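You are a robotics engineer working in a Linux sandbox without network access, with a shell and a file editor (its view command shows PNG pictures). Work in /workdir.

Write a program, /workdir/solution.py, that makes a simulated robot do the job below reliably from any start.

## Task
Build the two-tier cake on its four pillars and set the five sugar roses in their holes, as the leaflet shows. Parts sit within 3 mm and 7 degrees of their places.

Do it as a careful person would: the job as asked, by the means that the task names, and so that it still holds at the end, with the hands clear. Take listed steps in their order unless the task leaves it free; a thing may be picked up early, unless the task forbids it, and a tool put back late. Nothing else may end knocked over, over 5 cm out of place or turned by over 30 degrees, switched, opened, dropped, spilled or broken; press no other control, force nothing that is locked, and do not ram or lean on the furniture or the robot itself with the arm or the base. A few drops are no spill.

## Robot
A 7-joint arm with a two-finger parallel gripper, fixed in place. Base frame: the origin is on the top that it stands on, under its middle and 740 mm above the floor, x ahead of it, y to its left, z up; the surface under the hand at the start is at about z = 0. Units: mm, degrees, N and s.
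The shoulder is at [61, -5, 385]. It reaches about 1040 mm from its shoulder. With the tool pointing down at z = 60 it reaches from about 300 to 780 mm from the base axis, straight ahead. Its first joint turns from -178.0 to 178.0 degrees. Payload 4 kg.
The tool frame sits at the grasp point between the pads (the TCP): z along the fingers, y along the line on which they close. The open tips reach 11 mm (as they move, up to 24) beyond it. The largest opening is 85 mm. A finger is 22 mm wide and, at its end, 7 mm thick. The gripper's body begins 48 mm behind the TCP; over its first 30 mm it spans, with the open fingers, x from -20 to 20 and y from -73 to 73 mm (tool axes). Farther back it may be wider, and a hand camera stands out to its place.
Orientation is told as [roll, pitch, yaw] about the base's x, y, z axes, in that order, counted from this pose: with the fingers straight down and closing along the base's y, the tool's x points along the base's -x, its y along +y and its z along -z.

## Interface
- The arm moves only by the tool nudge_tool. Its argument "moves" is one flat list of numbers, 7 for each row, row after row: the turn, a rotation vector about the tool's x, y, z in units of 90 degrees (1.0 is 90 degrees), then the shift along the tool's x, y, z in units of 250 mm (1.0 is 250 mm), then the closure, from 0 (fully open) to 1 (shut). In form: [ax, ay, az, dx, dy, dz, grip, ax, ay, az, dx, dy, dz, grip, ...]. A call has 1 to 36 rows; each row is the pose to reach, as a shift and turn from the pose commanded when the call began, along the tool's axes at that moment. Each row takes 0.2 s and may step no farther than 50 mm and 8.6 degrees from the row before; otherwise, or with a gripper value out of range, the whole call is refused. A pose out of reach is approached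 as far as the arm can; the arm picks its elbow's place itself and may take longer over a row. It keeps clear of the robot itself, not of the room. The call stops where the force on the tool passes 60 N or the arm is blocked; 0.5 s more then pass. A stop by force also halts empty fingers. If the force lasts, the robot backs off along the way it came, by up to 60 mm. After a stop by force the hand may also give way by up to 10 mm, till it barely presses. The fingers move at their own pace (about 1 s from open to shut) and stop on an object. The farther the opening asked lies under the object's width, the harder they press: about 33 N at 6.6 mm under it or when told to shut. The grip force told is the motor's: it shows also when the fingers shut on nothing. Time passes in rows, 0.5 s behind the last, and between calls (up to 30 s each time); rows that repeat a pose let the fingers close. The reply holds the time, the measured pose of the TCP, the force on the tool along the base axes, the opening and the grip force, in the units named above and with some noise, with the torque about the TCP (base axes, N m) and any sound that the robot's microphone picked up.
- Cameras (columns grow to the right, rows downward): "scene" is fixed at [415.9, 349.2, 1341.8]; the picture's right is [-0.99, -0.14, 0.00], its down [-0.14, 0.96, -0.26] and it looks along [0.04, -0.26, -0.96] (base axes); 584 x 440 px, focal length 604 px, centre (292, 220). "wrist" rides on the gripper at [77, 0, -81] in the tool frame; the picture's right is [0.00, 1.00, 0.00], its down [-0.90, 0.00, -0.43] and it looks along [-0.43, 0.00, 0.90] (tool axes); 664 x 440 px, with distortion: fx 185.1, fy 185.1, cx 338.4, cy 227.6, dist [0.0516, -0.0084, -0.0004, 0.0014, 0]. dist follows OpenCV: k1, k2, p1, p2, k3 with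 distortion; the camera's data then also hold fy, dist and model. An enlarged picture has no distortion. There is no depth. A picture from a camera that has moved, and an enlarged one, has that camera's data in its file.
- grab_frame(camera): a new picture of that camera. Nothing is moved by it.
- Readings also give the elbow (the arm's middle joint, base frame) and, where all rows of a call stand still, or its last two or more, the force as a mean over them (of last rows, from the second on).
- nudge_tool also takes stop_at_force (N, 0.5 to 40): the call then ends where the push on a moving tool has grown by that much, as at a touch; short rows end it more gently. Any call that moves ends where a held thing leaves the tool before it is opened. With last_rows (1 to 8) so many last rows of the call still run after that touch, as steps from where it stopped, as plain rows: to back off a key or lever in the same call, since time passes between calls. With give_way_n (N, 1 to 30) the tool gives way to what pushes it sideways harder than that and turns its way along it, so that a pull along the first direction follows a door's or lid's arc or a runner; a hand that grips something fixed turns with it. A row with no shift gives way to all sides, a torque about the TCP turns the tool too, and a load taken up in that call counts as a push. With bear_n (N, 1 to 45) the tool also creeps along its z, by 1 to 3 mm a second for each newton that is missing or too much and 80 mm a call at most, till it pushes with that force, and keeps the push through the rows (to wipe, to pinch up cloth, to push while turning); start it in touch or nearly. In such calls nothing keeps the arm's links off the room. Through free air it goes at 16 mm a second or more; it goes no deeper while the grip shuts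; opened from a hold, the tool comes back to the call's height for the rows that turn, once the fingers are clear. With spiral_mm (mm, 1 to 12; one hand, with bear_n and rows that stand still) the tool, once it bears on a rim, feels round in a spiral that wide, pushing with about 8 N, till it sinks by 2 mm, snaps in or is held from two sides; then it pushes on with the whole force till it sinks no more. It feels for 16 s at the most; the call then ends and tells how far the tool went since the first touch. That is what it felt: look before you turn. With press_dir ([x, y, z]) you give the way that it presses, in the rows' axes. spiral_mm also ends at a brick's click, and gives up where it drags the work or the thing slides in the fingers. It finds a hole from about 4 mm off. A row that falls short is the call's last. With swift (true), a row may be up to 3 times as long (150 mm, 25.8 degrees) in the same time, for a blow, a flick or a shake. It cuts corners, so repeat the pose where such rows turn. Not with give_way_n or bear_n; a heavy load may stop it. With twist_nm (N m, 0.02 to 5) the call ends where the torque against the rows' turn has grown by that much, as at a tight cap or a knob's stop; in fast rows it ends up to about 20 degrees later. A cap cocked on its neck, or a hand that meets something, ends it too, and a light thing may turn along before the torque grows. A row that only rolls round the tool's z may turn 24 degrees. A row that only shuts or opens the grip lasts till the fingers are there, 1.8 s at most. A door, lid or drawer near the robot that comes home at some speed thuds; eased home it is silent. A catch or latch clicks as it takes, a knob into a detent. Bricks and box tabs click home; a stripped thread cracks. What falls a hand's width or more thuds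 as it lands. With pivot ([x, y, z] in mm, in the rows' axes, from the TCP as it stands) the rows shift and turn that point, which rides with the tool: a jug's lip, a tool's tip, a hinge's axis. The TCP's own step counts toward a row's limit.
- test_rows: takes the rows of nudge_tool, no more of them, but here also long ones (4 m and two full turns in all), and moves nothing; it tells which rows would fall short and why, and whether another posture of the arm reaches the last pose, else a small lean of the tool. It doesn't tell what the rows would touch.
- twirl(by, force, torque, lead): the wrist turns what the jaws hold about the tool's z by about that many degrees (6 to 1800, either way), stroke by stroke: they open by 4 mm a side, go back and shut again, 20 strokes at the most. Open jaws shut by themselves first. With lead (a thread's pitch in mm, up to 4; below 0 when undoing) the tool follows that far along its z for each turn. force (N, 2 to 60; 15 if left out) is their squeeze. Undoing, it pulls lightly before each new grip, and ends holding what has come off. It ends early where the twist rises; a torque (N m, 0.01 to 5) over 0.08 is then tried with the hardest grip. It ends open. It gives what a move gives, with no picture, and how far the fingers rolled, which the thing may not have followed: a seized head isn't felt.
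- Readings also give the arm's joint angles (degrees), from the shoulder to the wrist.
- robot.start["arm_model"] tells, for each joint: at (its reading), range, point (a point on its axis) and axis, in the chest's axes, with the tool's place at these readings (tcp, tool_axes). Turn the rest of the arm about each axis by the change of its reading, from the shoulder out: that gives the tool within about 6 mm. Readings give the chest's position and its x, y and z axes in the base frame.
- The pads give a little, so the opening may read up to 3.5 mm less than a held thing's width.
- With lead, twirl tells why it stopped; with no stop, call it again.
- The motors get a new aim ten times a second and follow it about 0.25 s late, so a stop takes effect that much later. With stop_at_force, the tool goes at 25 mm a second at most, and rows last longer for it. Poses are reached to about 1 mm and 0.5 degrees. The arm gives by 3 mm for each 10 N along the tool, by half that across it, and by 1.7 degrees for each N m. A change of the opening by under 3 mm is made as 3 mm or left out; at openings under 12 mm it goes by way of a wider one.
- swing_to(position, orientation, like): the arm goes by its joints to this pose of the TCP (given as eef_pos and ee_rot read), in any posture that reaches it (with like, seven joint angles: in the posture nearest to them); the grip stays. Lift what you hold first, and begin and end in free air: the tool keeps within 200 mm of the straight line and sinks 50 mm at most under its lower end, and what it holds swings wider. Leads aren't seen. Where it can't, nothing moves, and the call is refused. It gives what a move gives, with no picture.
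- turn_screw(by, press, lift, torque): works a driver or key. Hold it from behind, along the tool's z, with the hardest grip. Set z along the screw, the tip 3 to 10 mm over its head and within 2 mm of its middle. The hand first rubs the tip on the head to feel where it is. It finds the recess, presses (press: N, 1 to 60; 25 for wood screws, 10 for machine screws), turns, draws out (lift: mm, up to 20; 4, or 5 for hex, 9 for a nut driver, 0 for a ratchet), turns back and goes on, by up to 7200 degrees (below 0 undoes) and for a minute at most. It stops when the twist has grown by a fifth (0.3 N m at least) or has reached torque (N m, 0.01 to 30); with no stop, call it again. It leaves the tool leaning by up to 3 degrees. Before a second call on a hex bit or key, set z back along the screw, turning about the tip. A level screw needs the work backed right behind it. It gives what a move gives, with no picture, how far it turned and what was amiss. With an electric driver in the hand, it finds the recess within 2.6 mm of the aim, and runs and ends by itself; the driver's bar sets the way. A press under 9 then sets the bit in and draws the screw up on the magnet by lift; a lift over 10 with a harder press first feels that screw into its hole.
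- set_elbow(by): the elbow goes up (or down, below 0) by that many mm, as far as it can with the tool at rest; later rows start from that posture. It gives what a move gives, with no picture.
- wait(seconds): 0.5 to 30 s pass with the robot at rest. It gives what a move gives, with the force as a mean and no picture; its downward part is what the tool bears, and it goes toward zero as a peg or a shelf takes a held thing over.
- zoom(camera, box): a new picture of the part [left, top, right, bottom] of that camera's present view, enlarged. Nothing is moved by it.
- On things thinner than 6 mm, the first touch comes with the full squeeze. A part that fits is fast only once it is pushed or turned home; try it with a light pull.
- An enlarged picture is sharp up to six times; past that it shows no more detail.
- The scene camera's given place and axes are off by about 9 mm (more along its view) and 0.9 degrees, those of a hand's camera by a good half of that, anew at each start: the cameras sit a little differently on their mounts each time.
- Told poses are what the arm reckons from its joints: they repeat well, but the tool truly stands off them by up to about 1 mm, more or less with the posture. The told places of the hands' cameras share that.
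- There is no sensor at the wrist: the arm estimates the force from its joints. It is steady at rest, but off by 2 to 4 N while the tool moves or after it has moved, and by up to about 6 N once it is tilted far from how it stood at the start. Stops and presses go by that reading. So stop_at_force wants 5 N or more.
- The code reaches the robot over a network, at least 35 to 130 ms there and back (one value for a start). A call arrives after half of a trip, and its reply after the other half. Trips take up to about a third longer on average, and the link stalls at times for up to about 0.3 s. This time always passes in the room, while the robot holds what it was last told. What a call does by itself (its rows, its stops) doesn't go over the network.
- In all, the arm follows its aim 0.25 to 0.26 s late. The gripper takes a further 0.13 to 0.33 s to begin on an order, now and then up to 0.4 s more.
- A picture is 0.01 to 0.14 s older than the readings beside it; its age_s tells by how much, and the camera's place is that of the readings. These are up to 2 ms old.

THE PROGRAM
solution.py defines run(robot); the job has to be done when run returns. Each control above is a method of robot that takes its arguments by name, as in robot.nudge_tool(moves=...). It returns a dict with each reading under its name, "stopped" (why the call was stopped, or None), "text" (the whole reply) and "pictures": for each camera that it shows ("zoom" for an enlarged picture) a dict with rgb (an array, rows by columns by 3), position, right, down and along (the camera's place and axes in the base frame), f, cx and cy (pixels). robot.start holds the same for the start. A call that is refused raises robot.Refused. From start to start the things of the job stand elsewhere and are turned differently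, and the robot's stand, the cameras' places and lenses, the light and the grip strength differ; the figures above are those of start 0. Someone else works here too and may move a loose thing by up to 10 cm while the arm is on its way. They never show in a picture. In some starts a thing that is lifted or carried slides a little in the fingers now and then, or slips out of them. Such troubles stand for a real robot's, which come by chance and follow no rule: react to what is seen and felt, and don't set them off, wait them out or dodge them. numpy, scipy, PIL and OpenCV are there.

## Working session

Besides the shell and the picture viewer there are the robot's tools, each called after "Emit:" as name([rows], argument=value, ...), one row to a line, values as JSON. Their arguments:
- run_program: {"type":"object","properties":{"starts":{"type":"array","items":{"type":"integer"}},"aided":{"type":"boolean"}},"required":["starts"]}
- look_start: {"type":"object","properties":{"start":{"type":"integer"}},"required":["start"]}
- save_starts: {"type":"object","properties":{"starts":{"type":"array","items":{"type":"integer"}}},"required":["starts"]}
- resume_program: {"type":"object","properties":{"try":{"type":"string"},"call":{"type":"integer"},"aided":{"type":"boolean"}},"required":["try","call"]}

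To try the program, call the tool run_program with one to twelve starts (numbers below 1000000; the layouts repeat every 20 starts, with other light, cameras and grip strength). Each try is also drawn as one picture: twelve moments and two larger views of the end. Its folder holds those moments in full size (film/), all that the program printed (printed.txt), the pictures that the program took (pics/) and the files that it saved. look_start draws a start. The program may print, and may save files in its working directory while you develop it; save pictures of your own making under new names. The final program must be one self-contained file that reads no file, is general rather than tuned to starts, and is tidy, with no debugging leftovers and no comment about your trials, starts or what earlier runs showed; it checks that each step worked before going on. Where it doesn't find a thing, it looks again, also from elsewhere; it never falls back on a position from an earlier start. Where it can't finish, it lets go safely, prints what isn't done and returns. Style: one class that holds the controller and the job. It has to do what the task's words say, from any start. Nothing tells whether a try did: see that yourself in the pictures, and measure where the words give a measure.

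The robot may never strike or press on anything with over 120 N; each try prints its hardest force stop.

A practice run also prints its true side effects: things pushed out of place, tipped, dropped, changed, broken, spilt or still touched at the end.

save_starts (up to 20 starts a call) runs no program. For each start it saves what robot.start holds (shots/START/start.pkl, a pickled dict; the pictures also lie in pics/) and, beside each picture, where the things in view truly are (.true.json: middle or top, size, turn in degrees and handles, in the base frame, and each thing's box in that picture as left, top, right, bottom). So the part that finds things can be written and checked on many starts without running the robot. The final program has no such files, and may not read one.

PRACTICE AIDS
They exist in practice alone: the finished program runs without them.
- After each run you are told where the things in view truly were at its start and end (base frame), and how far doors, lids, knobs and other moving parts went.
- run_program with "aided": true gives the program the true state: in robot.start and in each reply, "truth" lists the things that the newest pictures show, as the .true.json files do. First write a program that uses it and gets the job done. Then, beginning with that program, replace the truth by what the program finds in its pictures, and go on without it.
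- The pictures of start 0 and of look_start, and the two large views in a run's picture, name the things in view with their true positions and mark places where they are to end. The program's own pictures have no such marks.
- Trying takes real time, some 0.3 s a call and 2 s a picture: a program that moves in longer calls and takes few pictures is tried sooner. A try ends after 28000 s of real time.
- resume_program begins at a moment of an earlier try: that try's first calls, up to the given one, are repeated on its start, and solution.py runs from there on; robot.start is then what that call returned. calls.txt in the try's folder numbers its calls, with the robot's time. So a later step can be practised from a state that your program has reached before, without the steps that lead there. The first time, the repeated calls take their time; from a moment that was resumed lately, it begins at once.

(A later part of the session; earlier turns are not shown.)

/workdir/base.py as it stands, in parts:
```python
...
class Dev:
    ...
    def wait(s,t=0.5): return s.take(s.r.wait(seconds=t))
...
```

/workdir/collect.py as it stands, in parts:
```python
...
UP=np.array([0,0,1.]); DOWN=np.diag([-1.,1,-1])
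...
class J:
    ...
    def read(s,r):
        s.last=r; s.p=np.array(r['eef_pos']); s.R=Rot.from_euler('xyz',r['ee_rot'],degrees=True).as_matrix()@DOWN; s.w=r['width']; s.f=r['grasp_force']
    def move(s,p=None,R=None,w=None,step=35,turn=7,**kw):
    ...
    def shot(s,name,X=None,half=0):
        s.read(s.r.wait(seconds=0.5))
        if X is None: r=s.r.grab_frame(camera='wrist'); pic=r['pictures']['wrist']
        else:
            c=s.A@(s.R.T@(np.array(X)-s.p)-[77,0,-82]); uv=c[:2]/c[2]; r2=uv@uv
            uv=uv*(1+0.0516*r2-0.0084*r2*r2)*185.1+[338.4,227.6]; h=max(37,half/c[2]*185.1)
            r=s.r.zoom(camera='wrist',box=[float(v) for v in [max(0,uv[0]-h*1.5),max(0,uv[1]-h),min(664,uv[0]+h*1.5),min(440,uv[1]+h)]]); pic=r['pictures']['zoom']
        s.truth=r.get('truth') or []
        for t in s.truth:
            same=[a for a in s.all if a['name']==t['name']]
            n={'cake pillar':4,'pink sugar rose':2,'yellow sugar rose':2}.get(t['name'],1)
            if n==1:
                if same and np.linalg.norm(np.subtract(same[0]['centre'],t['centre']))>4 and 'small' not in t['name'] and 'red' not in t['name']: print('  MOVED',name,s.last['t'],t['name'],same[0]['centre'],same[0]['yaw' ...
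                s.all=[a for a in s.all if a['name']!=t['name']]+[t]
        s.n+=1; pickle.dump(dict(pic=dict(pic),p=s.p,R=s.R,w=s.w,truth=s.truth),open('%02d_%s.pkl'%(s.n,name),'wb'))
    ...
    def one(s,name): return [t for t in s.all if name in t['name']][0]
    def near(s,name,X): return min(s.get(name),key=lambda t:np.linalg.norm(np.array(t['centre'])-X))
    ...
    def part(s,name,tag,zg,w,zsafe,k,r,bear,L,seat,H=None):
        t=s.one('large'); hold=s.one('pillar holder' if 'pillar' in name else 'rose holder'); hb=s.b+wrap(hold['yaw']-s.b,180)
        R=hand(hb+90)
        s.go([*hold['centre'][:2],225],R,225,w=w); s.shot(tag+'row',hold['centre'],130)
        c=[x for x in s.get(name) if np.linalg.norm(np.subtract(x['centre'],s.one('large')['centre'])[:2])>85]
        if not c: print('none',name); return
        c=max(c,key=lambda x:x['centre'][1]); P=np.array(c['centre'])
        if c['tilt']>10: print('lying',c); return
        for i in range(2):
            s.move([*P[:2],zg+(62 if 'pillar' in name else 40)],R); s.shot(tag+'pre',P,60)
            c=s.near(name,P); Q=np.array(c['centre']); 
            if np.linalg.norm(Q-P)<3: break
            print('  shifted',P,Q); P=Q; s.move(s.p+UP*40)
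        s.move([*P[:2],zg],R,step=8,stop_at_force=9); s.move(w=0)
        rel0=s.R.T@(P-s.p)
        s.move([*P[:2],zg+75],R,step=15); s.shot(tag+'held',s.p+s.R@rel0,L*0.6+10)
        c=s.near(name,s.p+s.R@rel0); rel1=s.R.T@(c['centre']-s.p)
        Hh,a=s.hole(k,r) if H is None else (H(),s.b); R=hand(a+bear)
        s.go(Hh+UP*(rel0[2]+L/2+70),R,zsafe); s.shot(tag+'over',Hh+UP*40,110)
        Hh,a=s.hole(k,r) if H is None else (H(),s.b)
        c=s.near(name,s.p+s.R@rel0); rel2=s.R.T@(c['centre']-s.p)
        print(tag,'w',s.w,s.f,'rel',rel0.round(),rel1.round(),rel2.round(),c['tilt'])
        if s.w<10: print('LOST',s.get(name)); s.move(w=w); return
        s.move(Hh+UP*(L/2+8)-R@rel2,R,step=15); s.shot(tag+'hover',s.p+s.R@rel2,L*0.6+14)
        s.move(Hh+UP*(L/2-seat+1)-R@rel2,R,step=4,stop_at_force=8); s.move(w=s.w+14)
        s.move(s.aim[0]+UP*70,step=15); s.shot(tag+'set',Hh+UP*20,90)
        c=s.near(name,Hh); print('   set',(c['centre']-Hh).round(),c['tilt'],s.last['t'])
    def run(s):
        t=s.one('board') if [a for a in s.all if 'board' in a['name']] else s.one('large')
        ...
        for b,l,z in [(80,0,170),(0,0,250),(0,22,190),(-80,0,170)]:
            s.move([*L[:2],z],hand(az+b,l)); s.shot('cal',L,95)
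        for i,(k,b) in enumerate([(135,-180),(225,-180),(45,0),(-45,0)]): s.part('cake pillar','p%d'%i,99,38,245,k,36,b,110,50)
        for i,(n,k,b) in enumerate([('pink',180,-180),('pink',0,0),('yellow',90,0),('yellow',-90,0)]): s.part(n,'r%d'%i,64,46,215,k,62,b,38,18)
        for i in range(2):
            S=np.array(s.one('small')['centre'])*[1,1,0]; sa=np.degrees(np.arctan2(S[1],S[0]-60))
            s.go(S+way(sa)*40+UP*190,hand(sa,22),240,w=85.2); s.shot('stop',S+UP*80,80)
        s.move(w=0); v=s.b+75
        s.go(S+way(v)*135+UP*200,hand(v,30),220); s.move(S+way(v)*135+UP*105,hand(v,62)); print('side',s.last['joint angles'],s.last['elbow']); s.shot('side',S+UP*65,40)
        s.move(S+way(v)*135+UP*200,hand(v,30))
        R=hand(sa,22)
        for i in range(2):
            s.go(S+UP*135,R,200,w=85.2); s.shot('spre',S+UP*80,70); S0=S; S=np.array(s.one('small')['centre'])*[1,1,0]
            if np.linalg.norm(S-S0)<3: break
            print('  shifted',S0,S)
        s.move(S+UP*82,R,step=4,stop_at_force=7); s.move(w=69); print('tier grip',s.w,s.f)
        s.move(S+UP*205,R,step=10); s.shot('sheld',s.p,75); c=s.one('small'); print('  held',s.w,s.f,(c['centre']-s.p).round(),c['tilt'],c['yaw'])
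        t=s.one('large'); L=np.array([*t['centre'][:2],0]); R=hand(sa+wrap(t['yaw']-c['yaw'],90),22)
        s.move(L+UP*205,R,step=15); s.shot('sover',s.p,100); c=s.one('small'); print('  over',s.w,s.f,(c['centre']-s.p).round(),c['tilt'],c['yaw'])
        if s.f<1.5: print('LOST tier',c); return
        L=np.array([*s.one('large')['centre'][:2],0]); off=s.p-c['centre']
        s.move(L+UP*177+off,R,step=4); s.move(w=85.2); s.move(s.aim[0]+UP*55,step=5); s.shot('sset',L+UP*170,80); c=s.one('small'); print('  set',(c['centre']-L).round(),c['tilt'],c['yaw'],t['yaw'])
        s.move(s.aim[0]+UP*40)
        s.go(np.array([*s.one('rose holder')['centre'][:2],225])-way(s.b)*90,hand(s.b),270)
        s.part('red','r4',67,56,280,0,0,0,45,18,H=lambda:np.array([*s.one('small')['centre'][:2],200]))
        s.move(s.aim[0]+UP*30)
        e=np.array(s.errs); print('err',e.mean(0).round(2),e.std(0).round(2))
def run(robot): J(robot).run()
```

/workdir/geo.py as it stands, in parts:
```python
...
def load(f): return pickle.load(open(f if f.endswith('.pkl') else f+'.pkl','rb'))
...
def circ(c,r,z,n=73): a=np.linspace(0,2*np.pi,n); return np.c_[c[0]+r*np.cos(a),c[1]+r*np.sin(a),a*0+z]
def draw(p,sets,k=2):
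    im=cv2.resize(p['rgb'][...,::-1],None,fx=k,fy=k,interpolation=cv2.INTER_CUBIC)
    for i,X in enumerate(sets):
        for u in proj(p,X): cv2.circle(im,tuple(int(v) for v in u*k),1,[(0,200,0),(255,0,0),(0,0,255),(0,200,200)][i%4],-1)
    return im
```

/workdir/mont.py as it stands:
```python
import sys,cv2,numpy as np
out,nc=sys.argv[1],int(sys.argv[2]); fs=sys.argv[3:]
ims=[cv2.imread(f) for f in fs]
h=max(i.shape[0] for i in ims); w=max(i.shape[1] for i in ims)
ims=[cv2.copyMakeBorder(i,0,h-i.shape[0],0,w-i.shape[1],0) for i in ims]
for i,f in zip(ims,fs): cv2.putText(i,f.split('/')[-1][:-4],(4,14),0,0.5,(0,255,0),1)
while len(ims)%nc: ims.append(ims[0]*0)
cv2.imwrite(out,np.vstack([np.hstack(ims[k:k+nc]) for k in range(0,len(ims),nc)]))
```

```bash
cd /workdir; tail -n 45 runs/008_start7/calls.txt | tr '\n' ';'; head -12 runs/008_start7/printed.txt | cut -c1-200; ls runs/008_start7 runs/012_start7
```

```text
145 160.7 s nudge_tool;146 162.2 s nudge_tool;147 164.4 s nudge_tool;148 164.5 s grab_frame;149 167.6 s nudge_tool;150 168.8 s nudge_tool;151 169.5 s nudge_tool;152 170.3 s nudge_tool;153 170.3 s zoom;154 173.3 s nudge_tool;155 173.4 s grab_frame;156 175.5 s nudge_tool;157 177.8 s nudge_tool;158 177.9 s grab_frame;159 181.1 s nudge_tool;160 181.1 s zoom;161 182.2 s wait;162 182.2 s grab_frame;163 184.0 s nudge_tool;164 186.6 s nudge_tool;165 187.9 s nudge_tool;166 189.2 s nudge_tool;167 190.0 s nudge_tool;168 190.1 s zoom;169 190.1 s zoom;170 191.9 s nudge_tool;171 192.0 s zoom;172 192.1 s grab_frame;173 193.8 s nudge_tool;174 193.9 s zoom;175 193.9 s grab_frame;176 196.1 s nudge_tool;177 196.1 s grab_frame;178 198.3 s nudge_tool;179 198.3 s grab_frame;180 199.4 s wait;181 202.7 s nudge_tool;182 202.8 s grab_frame;183 202.8 s zoom;184 206.2 s nudge_tool;185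 206.3 s grab_frame;186 207.7 s nudge_tool;187 207.7 s grab_frame;188 207.8 s zoom;189 207.9 s zoom;a t 184.0 [399.4, 119.6, 250.5] [0.1, 0.0, -179.7] F [0.3, -0.7, 0.4] T [0.12, 0.11, 0.12] w 15.7 0.0 J [14.9, 19.4, -5.5, 115.7, 2.6, 45.0, -21.7] None []
b t 186.6 [276.9, 104.9, 150.4] [69.8, -0.2, -178.0] F [1.3, 0.1, 1.1] T [0.79, 0.11, 0.5] w 15.7 0.1 J [66.8, 64.8, 6.8, 103.4, 24.2, 77.9, -78.7] None []
  fine [[-0.2, 0.5, -0.0], [0.9, -0.6, 0.1, 0.4, 0.2, -0.2]]
c t 190.0 [279.0, 54.1, 61.1] [69.6, -0.2, -178.2] F [0.9, -0.4, 1.9] T [0.82, 0.16, 0.45] w 15.7 0.2 J [64.2, 76.6, 7.6, 104.8, 26.9, 65.0, -83.3] None []
in t 191.9 [278.3, 24.5, 60.7] [70.2, 0.1, -177.7] F [1.8, 0.7, 2.2] T [0.84, 0.24, 0.3] w 15.7 0.1 J [63.9, 77.4, 9.2, 109.1, 28.8, 60.1, -85.0] None []
    [([282.0, -47.0, 74.0], 0, -178.0)]
raise 193.8 [279.8, 23.0, 77.2] [81.6, 0.0, -178.1] F [1.4, 1.0, 0.6] w 15.7 0.4 None
    [([283.0, -53.0, 78.0], 8, -178.0)]
grip 196.1 [279.2, 22.4, 77.7] [81.2, 0.0, -178.1] F [1.6, 0.3, 1.6] w 2.9 26.4 None
    [([282.0, -56.0, 79.0], 14, -178.0)]
lift 198.3 [279.4, 22.9, 105.6] [90.5, -0.1, -178.1] F [-0.8, 0.2, -3.7] w 2.9 26.1 None
    [([282.0, -54.0, 119.0], 5, -178.0)]
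runs/008_start7:
a0.pkl
a0.png
a1.pkl
a1.png
a2.pkl
a2.png
a3.pkl
a3.png
a4.pkl
a4.png
a5.pkl
a5.png
a6.pkl
a6.png
calls.txt
film
film.png
pics
printed.txt
solution.py

runs/012_start7:
a0.pkl
a0.png
a1.pkl
a1.png
a2.pkl
a2.png
a3.pkl
a3.png
a4.pkl
a4.png
a5.pkl
a5.png
calls.txt
film
film.png
pics
printed.txt
solution.py
```

```bash
cd /workdir; cat > solution.py <<'E'
def run(robot):
    r=robot.wait(seconds=0.5); print(r['width'],r['grasp_force'],r['text'][:400])
E
python3 mont.py tmp/a.png 2 runs/008_start7/a2.png runs/008_start7/a3.png runs/008_start7/a4.png runs/008_start7/a6.png
```

```text
(no output)
```

Emit:
resume_program(try="008_start7", call=177, aided=true)

```text
start 7: the program ran to its end; ended at 197 s after 1 calls; force stops 0; side effects: tier upper broken; tier upper is still touched; picture: runs/021_start7/film.png
truly, at the start (base frame, mm): large iced cake middle [488.0, -69.0, 50.0], turned -178.0 degrees; cake pillar middle [645.0, 12.0, 73.0], turned -178.0 degrees; cake pillar middle [648.0, -37.0, 73.0], turned -178.0 degrees; cake pillar middle [650.0, -89.0, 73.0], turned -178.0 degrees; cake pillar middle [651.0, -138.0, 73.0], turned -178.0 degrees; pink sugar rose middle [732.0, 81.0, 39.0], turned -178.0 degrees; pink sugar rose middle [739.0, -84.0, 39.0], turned -178.0 degrees; yellow sugar rose middle [735.0, 26.0, 39.0], turned -178.0 degrees; yellow sugar rose middle [741.0, -139.0, 39.0], turned -178.0 degrees; small iced cake middle [282.0, -47.0, 74.0], turned -178.0 degrees; red sugar rose middle [737.0, -29.0, 42.0], turned -178.0 degrees; beech riser middle [282.0, -47.0, 28.0], turned -178.0 degrees; wooden pastry board middle [487.0, -39.0, 6.0], turned -178.0 degrees
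truly, at the end (base frame, mm): large iced cake middle [488.0, -69.0, 50.0], turned -178.0 degrees; cake pillar middle [461.0, -45.0, 92.0], turned -177.0 degrees; cake pillar middle [464.0, -95.0, 92.0], turned -178.0 degrees; cake pillar middle [513.0, -42.0, 92.0], turned -179.0 degrees; cake pillar middle [515.0, -94.0, 92.0], turned -178.0 degrees; pink sugar rose middle [550.0, -67.0, 88.0], turned -178.0 degrees; pink sugar rose middle [426.0, -71.0, 88.0], turned -178.0 degrees; yellow sugar rose middle [485.0, -8.0, 88.0], turned -88.0 degrees; yellow sugar rose middle [490.0, -131.0, 88.0], turned 92.0 degrees; small iced cake middle [282.0, -56.0, 79.0], turned -178.0 degrees; red sugar rose middle [736.0, -30.0, 42.0], turned -178.0 degrees; beech riser middle [282.0, -47.0, 28.0], turned -178.0 degrees; wooden pastry board middle [487.0, -39.0, 6.0], turned -178.0 degrees; pillar holder middle [649.0, -63.0, 29.0], turned -178.0 degrees; tiered cake leaflet middle [514.0, -333.0, 133.0], turned -180.0 degrees
2.9 26.2 t: 197.2
eef_pos: [279.2, 22.3, 77.7]
ee_rot: [81.2, 0.0, -178.1]
contact_force: [1.6, 0.4, 1.6]
mean force: [1.59, 0.36, 1.58]
torque: [1.11, 0.12, 0.36]
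width: 2.9
grasp_force: 26.2
joint angles: [65.3, 83.1, 10.2, 102.7, 26.7, 71.5, -83.4]
elbow: [239.1, 377.1, 434.0]
chest position: [0.1, 0.1, 384.7]
chest axes: [[1.0, 0.0, 0.0], [0.0, 1.0, 0.0], [0.0, 0.0, 1.0]]
```

View /workdir/tmp/a.png

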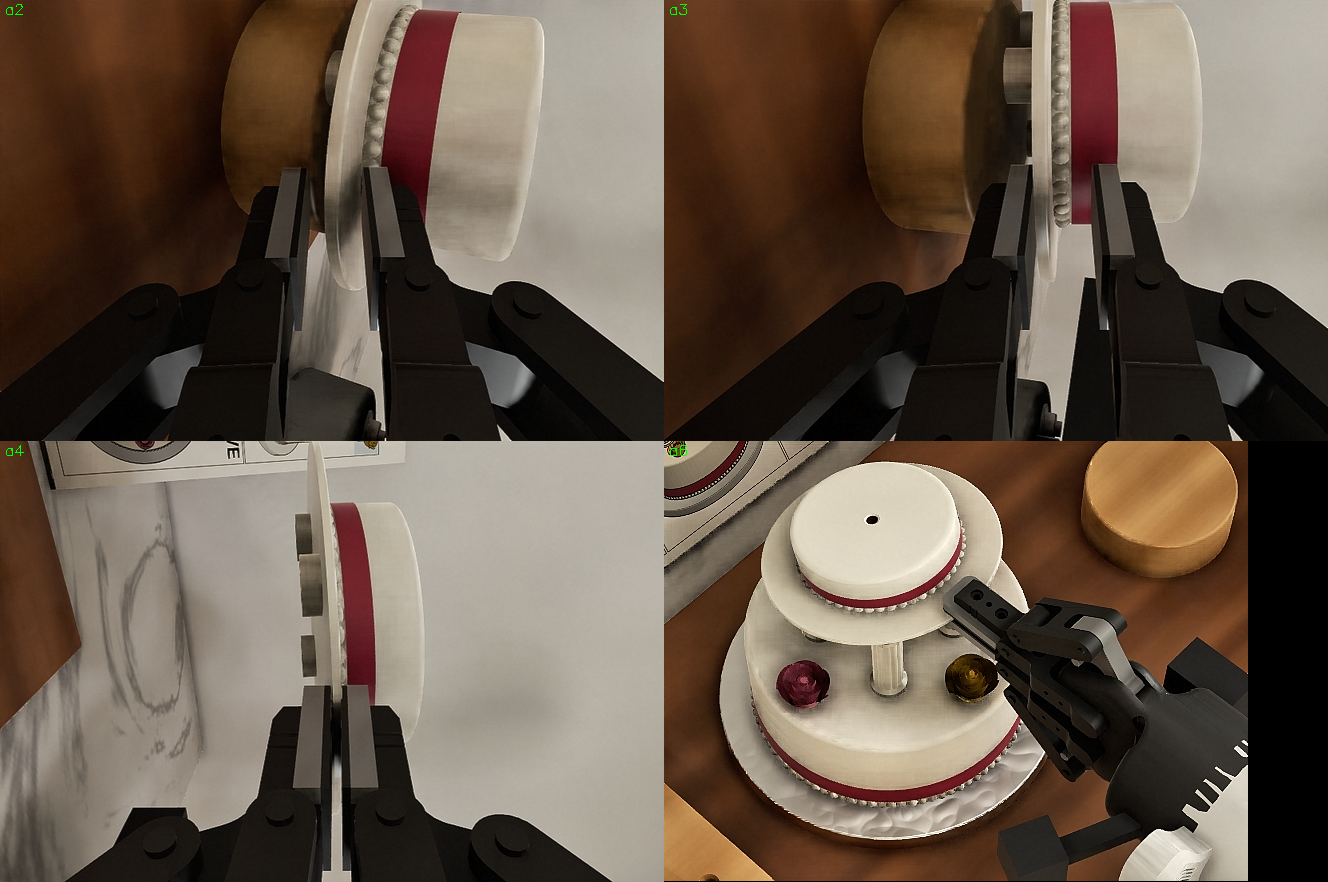

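```bash
cd /workdir; cat > e8.py <<'E'
import os
V=[(1,-1.2,0),(1.5,1.5,0),(-1,1.2,2),(0,0,-3),(-1.2,-1.2,-2),(0,0,0)]
class X(J):
    def __init__(s,robot):
        s.r=robot; s.read(robot.wait(seconds=0.5)); s.aim=(s.p,s.R); s.errs=[]; s.grip=1-69/85.2
    def tr(s,tag):
        t=s.r.grab_frame(camera='wrist')['truth']; c=[x for x in t if 'small' in x['name']][0]
        print(tag,s.p,s.w,s.f,s.last['contact_force'],'|',c['centre'],c['yaw'],c['tilt'])
        return np.array(c['centre'])
    def run(s):
        i=max(int(d[:3]) for d in os.listdir('/workdir/runs'))-22
        dx,dy,da=V[i]; print(i,V[i])
        R=Rot.from_euler('z',da,degrees=True).as_matrix()@s.R; e=R[:,1]*[1,1,0]; L=np.array([422+dx,44+dy,147])
        def pose(th,w,d):
            Q=Rot.from_rotvec(np.cross(UP,e)*th,degrees=True).as_matrix()
            return L+25.5*e-UP*d-Q@(25.5*w/84*e-40*UP),Q@R
        s.move(*pose(7,69.6,-5),step=4,turn=2); s.tr('hover')
        s.move(*pose(7,69.6,4.5),step=2); s.tr('in')
        s.move(*pose(7,73.5,5),w=73); s.tr('open')
        s.move(*pose(5,77.5,6),w=77); s.tr('open')
        s.move(*pose(0,84,7),w=85.2); s.tr('open')
        s.move(s.aim[0]+UP*50,step=4); s.tr('up')
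def run(robot): X(robot).run()
E
(grep -v '^def run' collect.py; cat e8.py) > solution.py
```

```text
(no output)
```

Emit:
resume_program(try="013_start0", call=256, aided=true)

```text
start 0: the program ran to its end; ended at 341 s after 13 calls; force stops 0; side effects: none; picture: runs/022_start0/film.png
truly, at the start (base frame, mm): large iced cake middle [422.0, 44.0, 50.0], turned 95.0 degrees; cake pillar middle [588.0, 82.0, 73.0], turned -179.0 degrees; cake pillar middle [590.0, 33.0, 73.0], turned -179.0 degrees; cake pillar middle [591.0, -19.0, 73.0], turned -179.0 degrees; cake pillar middle [591.0, -68.0, 73.0], turned -179.0 degrees; pink sugar rose middle [677.0, 149.0, 39.0], turned -179.0 degrees; pink sugar rose middle [680.0, -16.0, 39.0], turned -179.0 degrees; yellow sugar rose middle [678.0, 94.0, 39.0], turned -179.0 degrees; yellow sugar rose middle [681.0, -71.0, 39.0], turned -179.0 degrees; small iced cake middle [224.0, 30.0, 74.0], turned -179.0 degrees; red sugar rose middle [679.0, 39.0, 42.0], turned -179.0 degrees; tiered cake leaflet middle [499.0, -300.0, 133.0], turned 179.0 degrees; pillar holder middle [589.0, 7.0, 29.0], turned -179.0 degrees; wooden pastry board middle [429.0, 34.0, 6.0], turned -179.0 degrees; rose holder middle [679.0, 39.0, 25.0], turned -179.0 degrees
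truly, at the end (base frame, mm): large iced cake middle [422.0, 41.0, 50.0], turned 95.0 degrees; cake pillar middle [446.0, 68.0, 92.0], turned 170.0 degrees; cake pillar middle [450.0, 18.0, 92.0], turned 20.0 degrees; pink sugar rose middle [361.0, 37.0, 88.0], turned 95.0 degrees; pink sugar rose middle [484.0, 46.0, 88.0], turned 95.0 degrees; yellow sugar rose middle [417.0, 103.0, 88.0], turned -176.0 degrees; yellow sugar rose middle [428.0, -20.0, 88.0], turned 5.0 degrees; small iced cake middle [422.0, 41.0, 169.0], turned -175.0 degrees; red sugar rose middle [679.0, 39.0, 42.0], turned -179.0 degrees; wooden pastry board middle [429.0, 34.0, 6.0], turned -179.0 degrees; pillar holder middle [590.0, 7.0, 29.0], turned -179.0 degrees; beech riser middle [224.0, 30.0, 28.0], turned -179.0 degrees; rose holder middle [679.0, 39.0, 25.0], turned -179.0 degrees; tiered cake leaflet middle [499.0, -300.0, 133.0], turned 179.0 degrees
0 (1, -1.2, 0)
hover [424.7  34.8 194.1] 69.6 4.5 [0.0, 0.0, -2.0] | [424.0, 35.0, 184.0] -175.0 7
in [425.   34.2 184.2] 69.6 4.6 [0.5, -0.4, -0.9] | [424.0, 35.0, 175.0] -175.0 7
open [424.9  34.6 184. ] 73.2 4.4 [0.5, -0.6, 0.9] | [425.0, 36.0, 173.0] -174.0 8
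open [424.7  37.8 182.8] 78.7 4.0 [-0.3, 3.3, 1.2] | [423.0, 38.0, 171.0] -175.0 4
open [423.5  42.3 180.1] 85.2 0.0 [0.3, 0.0, 1.6] | [422.0, 41.0, 169.0] -175.0 0
up [423.1  42.8 230.5] 85.2 0.0 [-0.3, -0.5, 0.1] | [422.0, 41.0, 169.0] -175.0 0
```

Emit:
resume_program(try="013_start0", call=256, aided=true)

```text
start 0: the program ran to its end; ended at 341 s after 13 calls; force stops 0; side effects: none; picture: runs/023_start0/film.png
truly, at the start (base frame, mm): large iced cake middle [422.0, 44.0, 50.0], turned 95.0 degrees; cake pillar middle [588.0, 82.0, 73.0], turned -179.0 degrees; cake pillar middle [590.0, 33.0, 73.0], turned -179.0 degrees; cake pillar middle [591.0, -19.0, 73.0], turned -179.0 degrees; cake pillar middle [591.0, -68.0, 73.0], turned -179.0 degrees; pink sugar rose middle [677.0, 149.0, 39.0], turned -179.0 degrees; pink sugar rose middle [680.0, -16.0, 39.0], turned -179.0 degrees; yellow sugar rose middle [678.0, 94.0, 39.0], turned -179.0 degrees; yellow sugar rose middle [681.0, -71.0, 39.0], turned -179.0 degrees; small iced cake middle [224.0, 30.0, 74.0], turned -179.0 degrees; red sugar rose middle [679.0, 39.0, 42.0], turned -179.0 degrees; tiered cake leaflet middle [499.0, -300.0, 133.0], turned 179.0 degrees; pillar holder middle [589.0, 7.0, 29.0], turned -179.0 degrees; wooden pastry board middle [429.0, 34.0, 6.0], turned -179.0 degrees; rose holder middle [679.0, 39.0, 25.0], turned -179.0 degrees
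truly, at the end (base frame, mm): large iced cake middle [423.0, 43.0, 50.0], turned 95.0 degrees; cake pillar middle [447.0, 70.0, 92.0], turned 116.0 degrees; cake pillar middle [450.0, 19.0, 92.0], turned 49.0 degrees; pink sugar rose middle [362.0, 37.0, 88.0], turned 95.0 degrees; pink sugar rose middle [484.0, 48.0, 88.0], turned 95.0 degrees; yellow sugar rose middle [418.0, 104.0, 88.0], turned -175.0 degrees; yellow sugar rose middle [428.0, -19.0, 88.0], turned 5.0 degrees; small iced cake middle [437.0, 54.0, 168.0], turned 158.0 degrees; red sugar rose middle [679.0, 39.0, 42.0], turned -179.0 degrees; wooden pastry board middle [429.0, 34.0, 6.0], turned -179.0 degrees; pillar holder middle [590.0, 7.0, 29.0], turned -179.0 degrees; beech riser middle [224.0, 30.0, 28.0], turned -179.0 degrees; rose holder middle [679.0, 39.0, 25.0], turned -179.0 degrees; tiered cake leaflet middle [499.0, -300.0, 133.0], turned 179.0 degrees
1 (1.5, 1.5, 0)
hover [425.7  37.6 194.4] 69.6 4.5 [-0.1, 0.0, -2.1] | [425.0, 38.0, 185.0] -175.0 7
in [425.2  36.7 183.7] 69.6 4.6 [-0.9, -0.8, -0.3] | [424.0, 38.0, 174.0] -175.0 7
open [424.7  37.7 183.3] 73.2 3.1 [-0.8, -0.7, 1.8] | [428.0, 40.0, 173.0] -178.0 6
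open [425.4  40.2 183. ] 77.5 2.4 [-1.7, -0.1, 3.5] | [431.0, 42.0, 173.0] -179.0 6
open [423.6  45.7 180.2] 85.2 0.2 [-1.0, 2.5, 0.2] | [437.0, 50.0, 168.0] 156.0 2
up [423.6  45.4 230.6] 85.2 0.0 [0.6, -0.5, 0.2] | [437.0, 54.0, 168.0] 158.0 3
```

```bash
cd /workdir; cat > e9.py <<'E'
class X(J):
    def __init__(s,robot):
        s.r=robot; s.read(robot.wait(seconds=0.5)); s.aim=(s.p,s.R); s.errs=[]; s.grip=1-69/85.2
    def tr(s,tag):
        t=s.r.grab_frame(camera='wrist')['truth']; c=[x for x in t if 'small' in x['name']][0]
        print(tag,(c['centre']-s.p).round(1),c['yaw'],c['tilt'])
        return np.array(c['centre'])
    def run(s):
        R=s.R; e=R[:,1]*[1,1,0]; f=np.cross(e,UP); L=np.array([422,44,187.])+51*(e+f)
        s.move(L+UP*5,R); s.tr('a')
        def probe(dx,dy):
            P=L+dx*f+dy*e
            s.move(P+UP*4,R); s.move(P+UP*1.5,R); s.read(s.r.wait(seconds=0.5)); f0=np.array(s.last['contact_force']); s.move(P-UP*2.5,R,step=2); s.read(s.r.wait(seconds=0.5)); f1=np.array(s.last['contact_force'])-f0
            d=s.p-L; s.move(P+UP*4,R); return '%.1f,%.1f,%.1f:%.1f'%(d@f,d@e,d[2],f1[2])
        print([probe(0,dy) for dy in np.arange(-17,10,1.5)]); s.tr('b')
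        print([probe(dx,-4.4) for dx in np.arange(-13.5,14,1.5)]); s.tr('c')
def run(robot): X(robot).run()
E
(grep -v '^def run' collect.py; cat e9.py) > solution.py
```

```text
(no output)
```

Emit:
resume_program(try="013_start0", call=256, aided=true)

```text
start 0: the program ran to its end; ended at 540 s after 227 calls; force stops 0; side effects: tier upper is still touched; picture: runs/024_start0/film.png
truly, at the start (base frame, mm): large iced cake middle [422.0, 44.0, 50.0], turned 95.0 degrees; cake pillar middle [588.0, 82.0, 73.0], turned -179.0 degrees; cake pillar middle [590.0, 33.0, 73.0], turned -179.0 degrees; cake pillar middle [591.0, -19.0, 73.0], turned -179.0 degrees; cake pillar middle [591.0, -68.0, 73.0], turned -179.0 degrees; pink sugar rose middle [677.0, 149.0, 39.0], turned -179.0 degrees; pink sugar rose middle [680.0, -16.0, 39.0], turned -179.0 degrees; yellow sugar rose middle [678.0, 94.0, 39.0], turned -179.0 degrees; yellow sugar rose middle [681.0, -71.0, 39.0], turned -179.0 degrees; small iced cake middle [224.0, 30.0, 74.0], turned -179.0 degrees; red sugar rose middle [679.0, 39.0, 42.0], turned -179.0 degrees; tiered cake leaflet middle [499.0, -300.0, 133.0], turned 179.0 degrees; pillar holder middle [589.0, 7.0, 29.0], turned -179.0 degrees; wooden pastry board middle [429.0, 34.0, 6.0], turned -179.0 degrees; rose holder middle [679.0, 39.0, 25.0], turned -179.0 degrees
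truly, at the end (base frame, mm): large iced cake middle [422.0, 44.0, 50.0], turned 95.0 degrees; cake pillar middle [394.0, 67.0, 92.0], turned 50.0 degrees; cake pillar middle [399.0, 16.0, 92.0], turned 140.0 degrees; cake pillar middle [445.0, 72.0, 92.0], turned 140.0 degrees; cake pillar middle [449.0, 21.0, 92.0], turned 50.0 degrees; pink sugar rose middle [360.0, 39.0, 88.0], turned 95.0 degrees; pink sugar rose middle [484.0, 49.0, 88.0], turned 95.0 degrees; yellow sugar rose middle [416.0, 105.0, 88.0], turned -175.0 degrees; yellow sugar rose middle [427.0, -17.0, 88.0], turned 5.0 degrees; small iced cake middle [369.0, -17.0, 181.0], turned -174.0 degrees; red sugar rose middle [679.0, 39.0, 42.0], turned -179.0 degrees; wooden pastry board middle [429.0, 34.0, 6.0], turned -179.0 degrees; beech riser middle [224.0, 30.0, 28.0], turned -179.0 degrees; pillar holder middle [590.0, 7.0, 29.0], turned -179.0 degrees; tiered cake leaflet middle [499.0, -300.0, 133.0], turned 179.0 degrees; rose holder middle [679.0, 39.0, 25.0], turned -179.0 degrees
a [ -0.1  -1.  -10.3] -175.0 0
['-0.1,-17.3,-2.4:-2.2', '0.2,-15.1,-2.2:-0.4', '-0.1,-14.3,-2.4:-0.2', '0.3,-12.2,-2.6:-0.2', '0.2,-11.4,-2.3:-1.6', '0.0,-9.1,-2.2:-1.0', '0.4,-8.0,-2.6:0.2', '0.2,-6.3,-2.4:-1.3', '0.2,-5.0,-2.2:-0.6', '0.3,-3.3,-2.3:1.4', '-0.3,-1.6,-2.8:-1.9', '0.1,-0.3,-2.1:1.2', '-0.4,1.7,-2.4:-0.3', '-0.3,2.6,-2.5:-1.0', '-0.2,4.0,-2.3:0.2', '0.0,5.6,-2.0:0.0', '-0.3,7.0,-2.2:0.6', '-0.1,8.2,-2.6:0.7']
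b [-0.7 -0.4 -9.6] -174.0 6
['-13.3,-4.1,-2.6:-0.1', '-11.9,-4.1,-2.6:1.5', '-10.5,-4.0,-2.4:0.6', '-8.8,-4.4,-2.7:1.9', '-8.0,-4.4,-2.5:0.3', '-6.4,-4.5,-2.3:0.3', '-4.3,-3.5,-2.6:0.1', '-3.3,-3.9,-2.4:-0.6', '-1.7,-4.9,-2.4:1.6', '-0.2,-4.0,-2.5:-0.6', '1.6,-4.2,-2.3:-0.5', '3.0,-4.3,-2.0:1.8', '4.6,-5.1,-2.6:-1.3', '5.8,-4.5,-2.0:0.4', '7.4,-4.1,-2.6:0.3', '9.3,-4.4,-2.7:0.0', '10.6,-4.2,-2.3:-0.3', '12.1,-4.4,-2.6:0.3', '13.6,-4.3,-2.6:0.0']
c [ -1.5  -0.8 -10.3] -174.0 6
```

```bash
cd /workdir; cat > t1.py <<'E'
from geo import *
ims=[]
for n,s_,z0 in [('58_spre',1,74),('59_sheld',0.83,195),('60_sover',0.83,195),('61_sset',1,168)]:
    d=load('runs/013_start0/'+n); p=d['pic']; c=np.array([t for t in d['truth'] if 'small' in t['name']][0]['centre']); e=d['R'][:,1]
    sets=[]
    for r,z in [(62,-16),(42,27)]:
        X=circ(c,r,c[2]+z+1); X=X-(1-s_)*np.outer((X-c)@e,e); sets.append(X)
    ims.append(draw(p,sets,1.4))
cv2.imwrite('tmp/a.png',np.vstack([np.hstack(ims[:2]),np.hstack(ims[2:])]))
E
python3 t1.py
```

```text
(no output)
```

View /workdir/tmp/a.png

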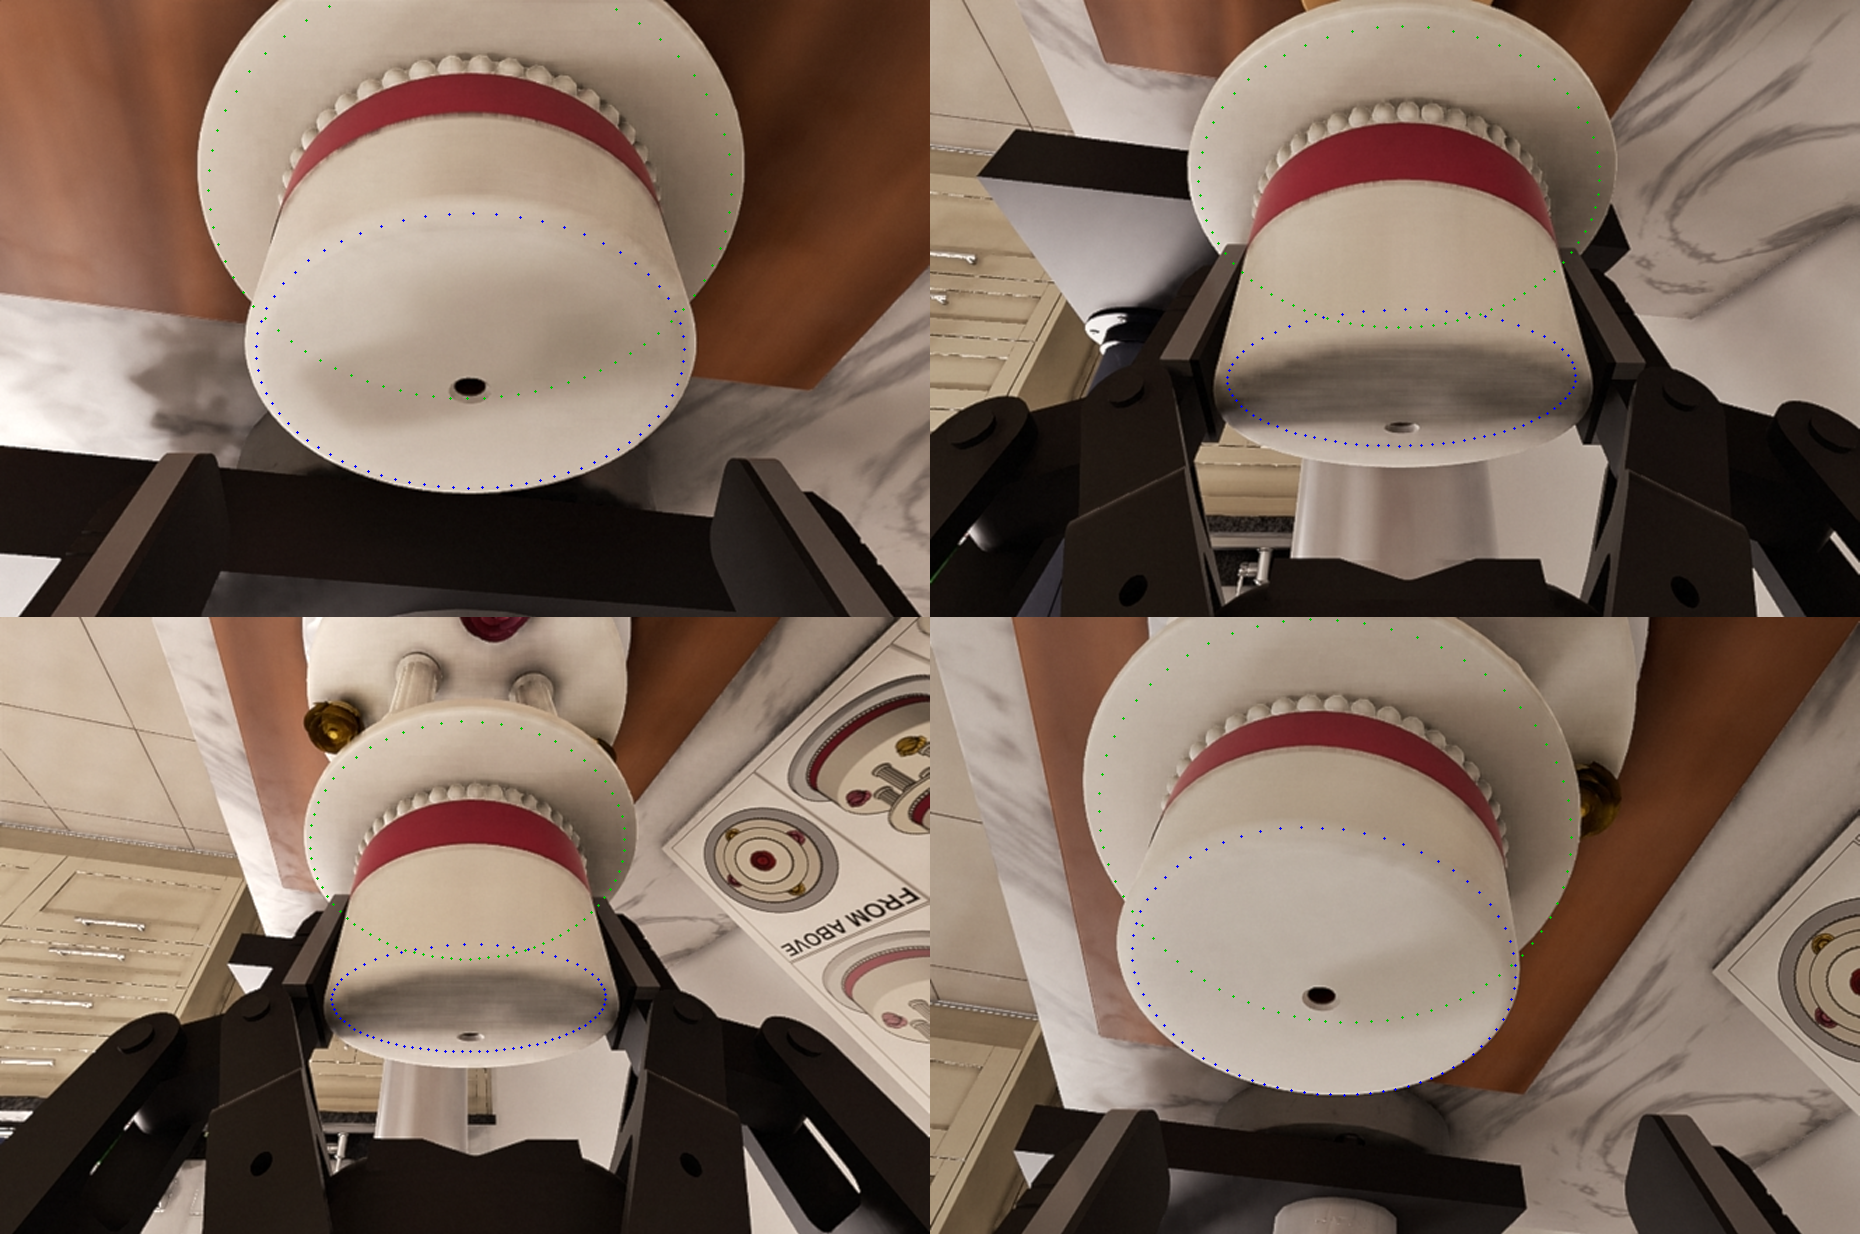

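```bash
cd /workdir; python3 - <<'E'
t=open('collect.py').read()
t=t.replace("s.move(L+UP*177+off,R,step=4); s.move(w=85.2);","s.move(L+UP*177+off,R,step=4); s.move(w=76); s.shot('sloose',s.p,75); c=s.one('small'); print('  loose',s.w,s.f,(c['centre']-L).round(),c['tilt'],c['yaw']); s.move(w=85.2);")
t=t.replace(" and 'small' not in t['name'] and 'red' not in t['name']"," and not ('small' in t['name'] and name in('sheld','sover','sset','sloose')) and not ('red' in t['name'] and name[:2]=='r4')")
t=t.replace("        print(tag,'w',s.w,s.f,'rel',rel0.round(),rel1.round(),rel2.round(),c['tilt'])\n","        if max(np.linalg.norm(rel1-rel0),np.linalg.norm(rel2-rel0))>2.2 or c['tilt']>1: print(tag,'w',s.w,s.f,'rel',rel0.round(),rel1.round(),rel2.round(),c['tilt'])\n")
t=t.replace("c=s.near(name,Hh); print('   set',","c=s.near(name,Hh)\n        if np.linalg.norm((c['centre']-Hh)[:2])>2.5 or c['tilt']>2 or abs(c['centre'][2]-Hh[2]-L/2+seat)>2: print(tag,'set',")
t=t.replace("print('side',s.last['joint angles'],s.last['elbow']); ","")
t=t.replace("        e=np.array(s.errs); print('err',e.mean(0).round(2),e.std(0).round(2))\n","")
open('collect.py','w').write(t)
E
cp collect.py solution.py; python3 -c "import solution"
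```

```text
(no output)
```

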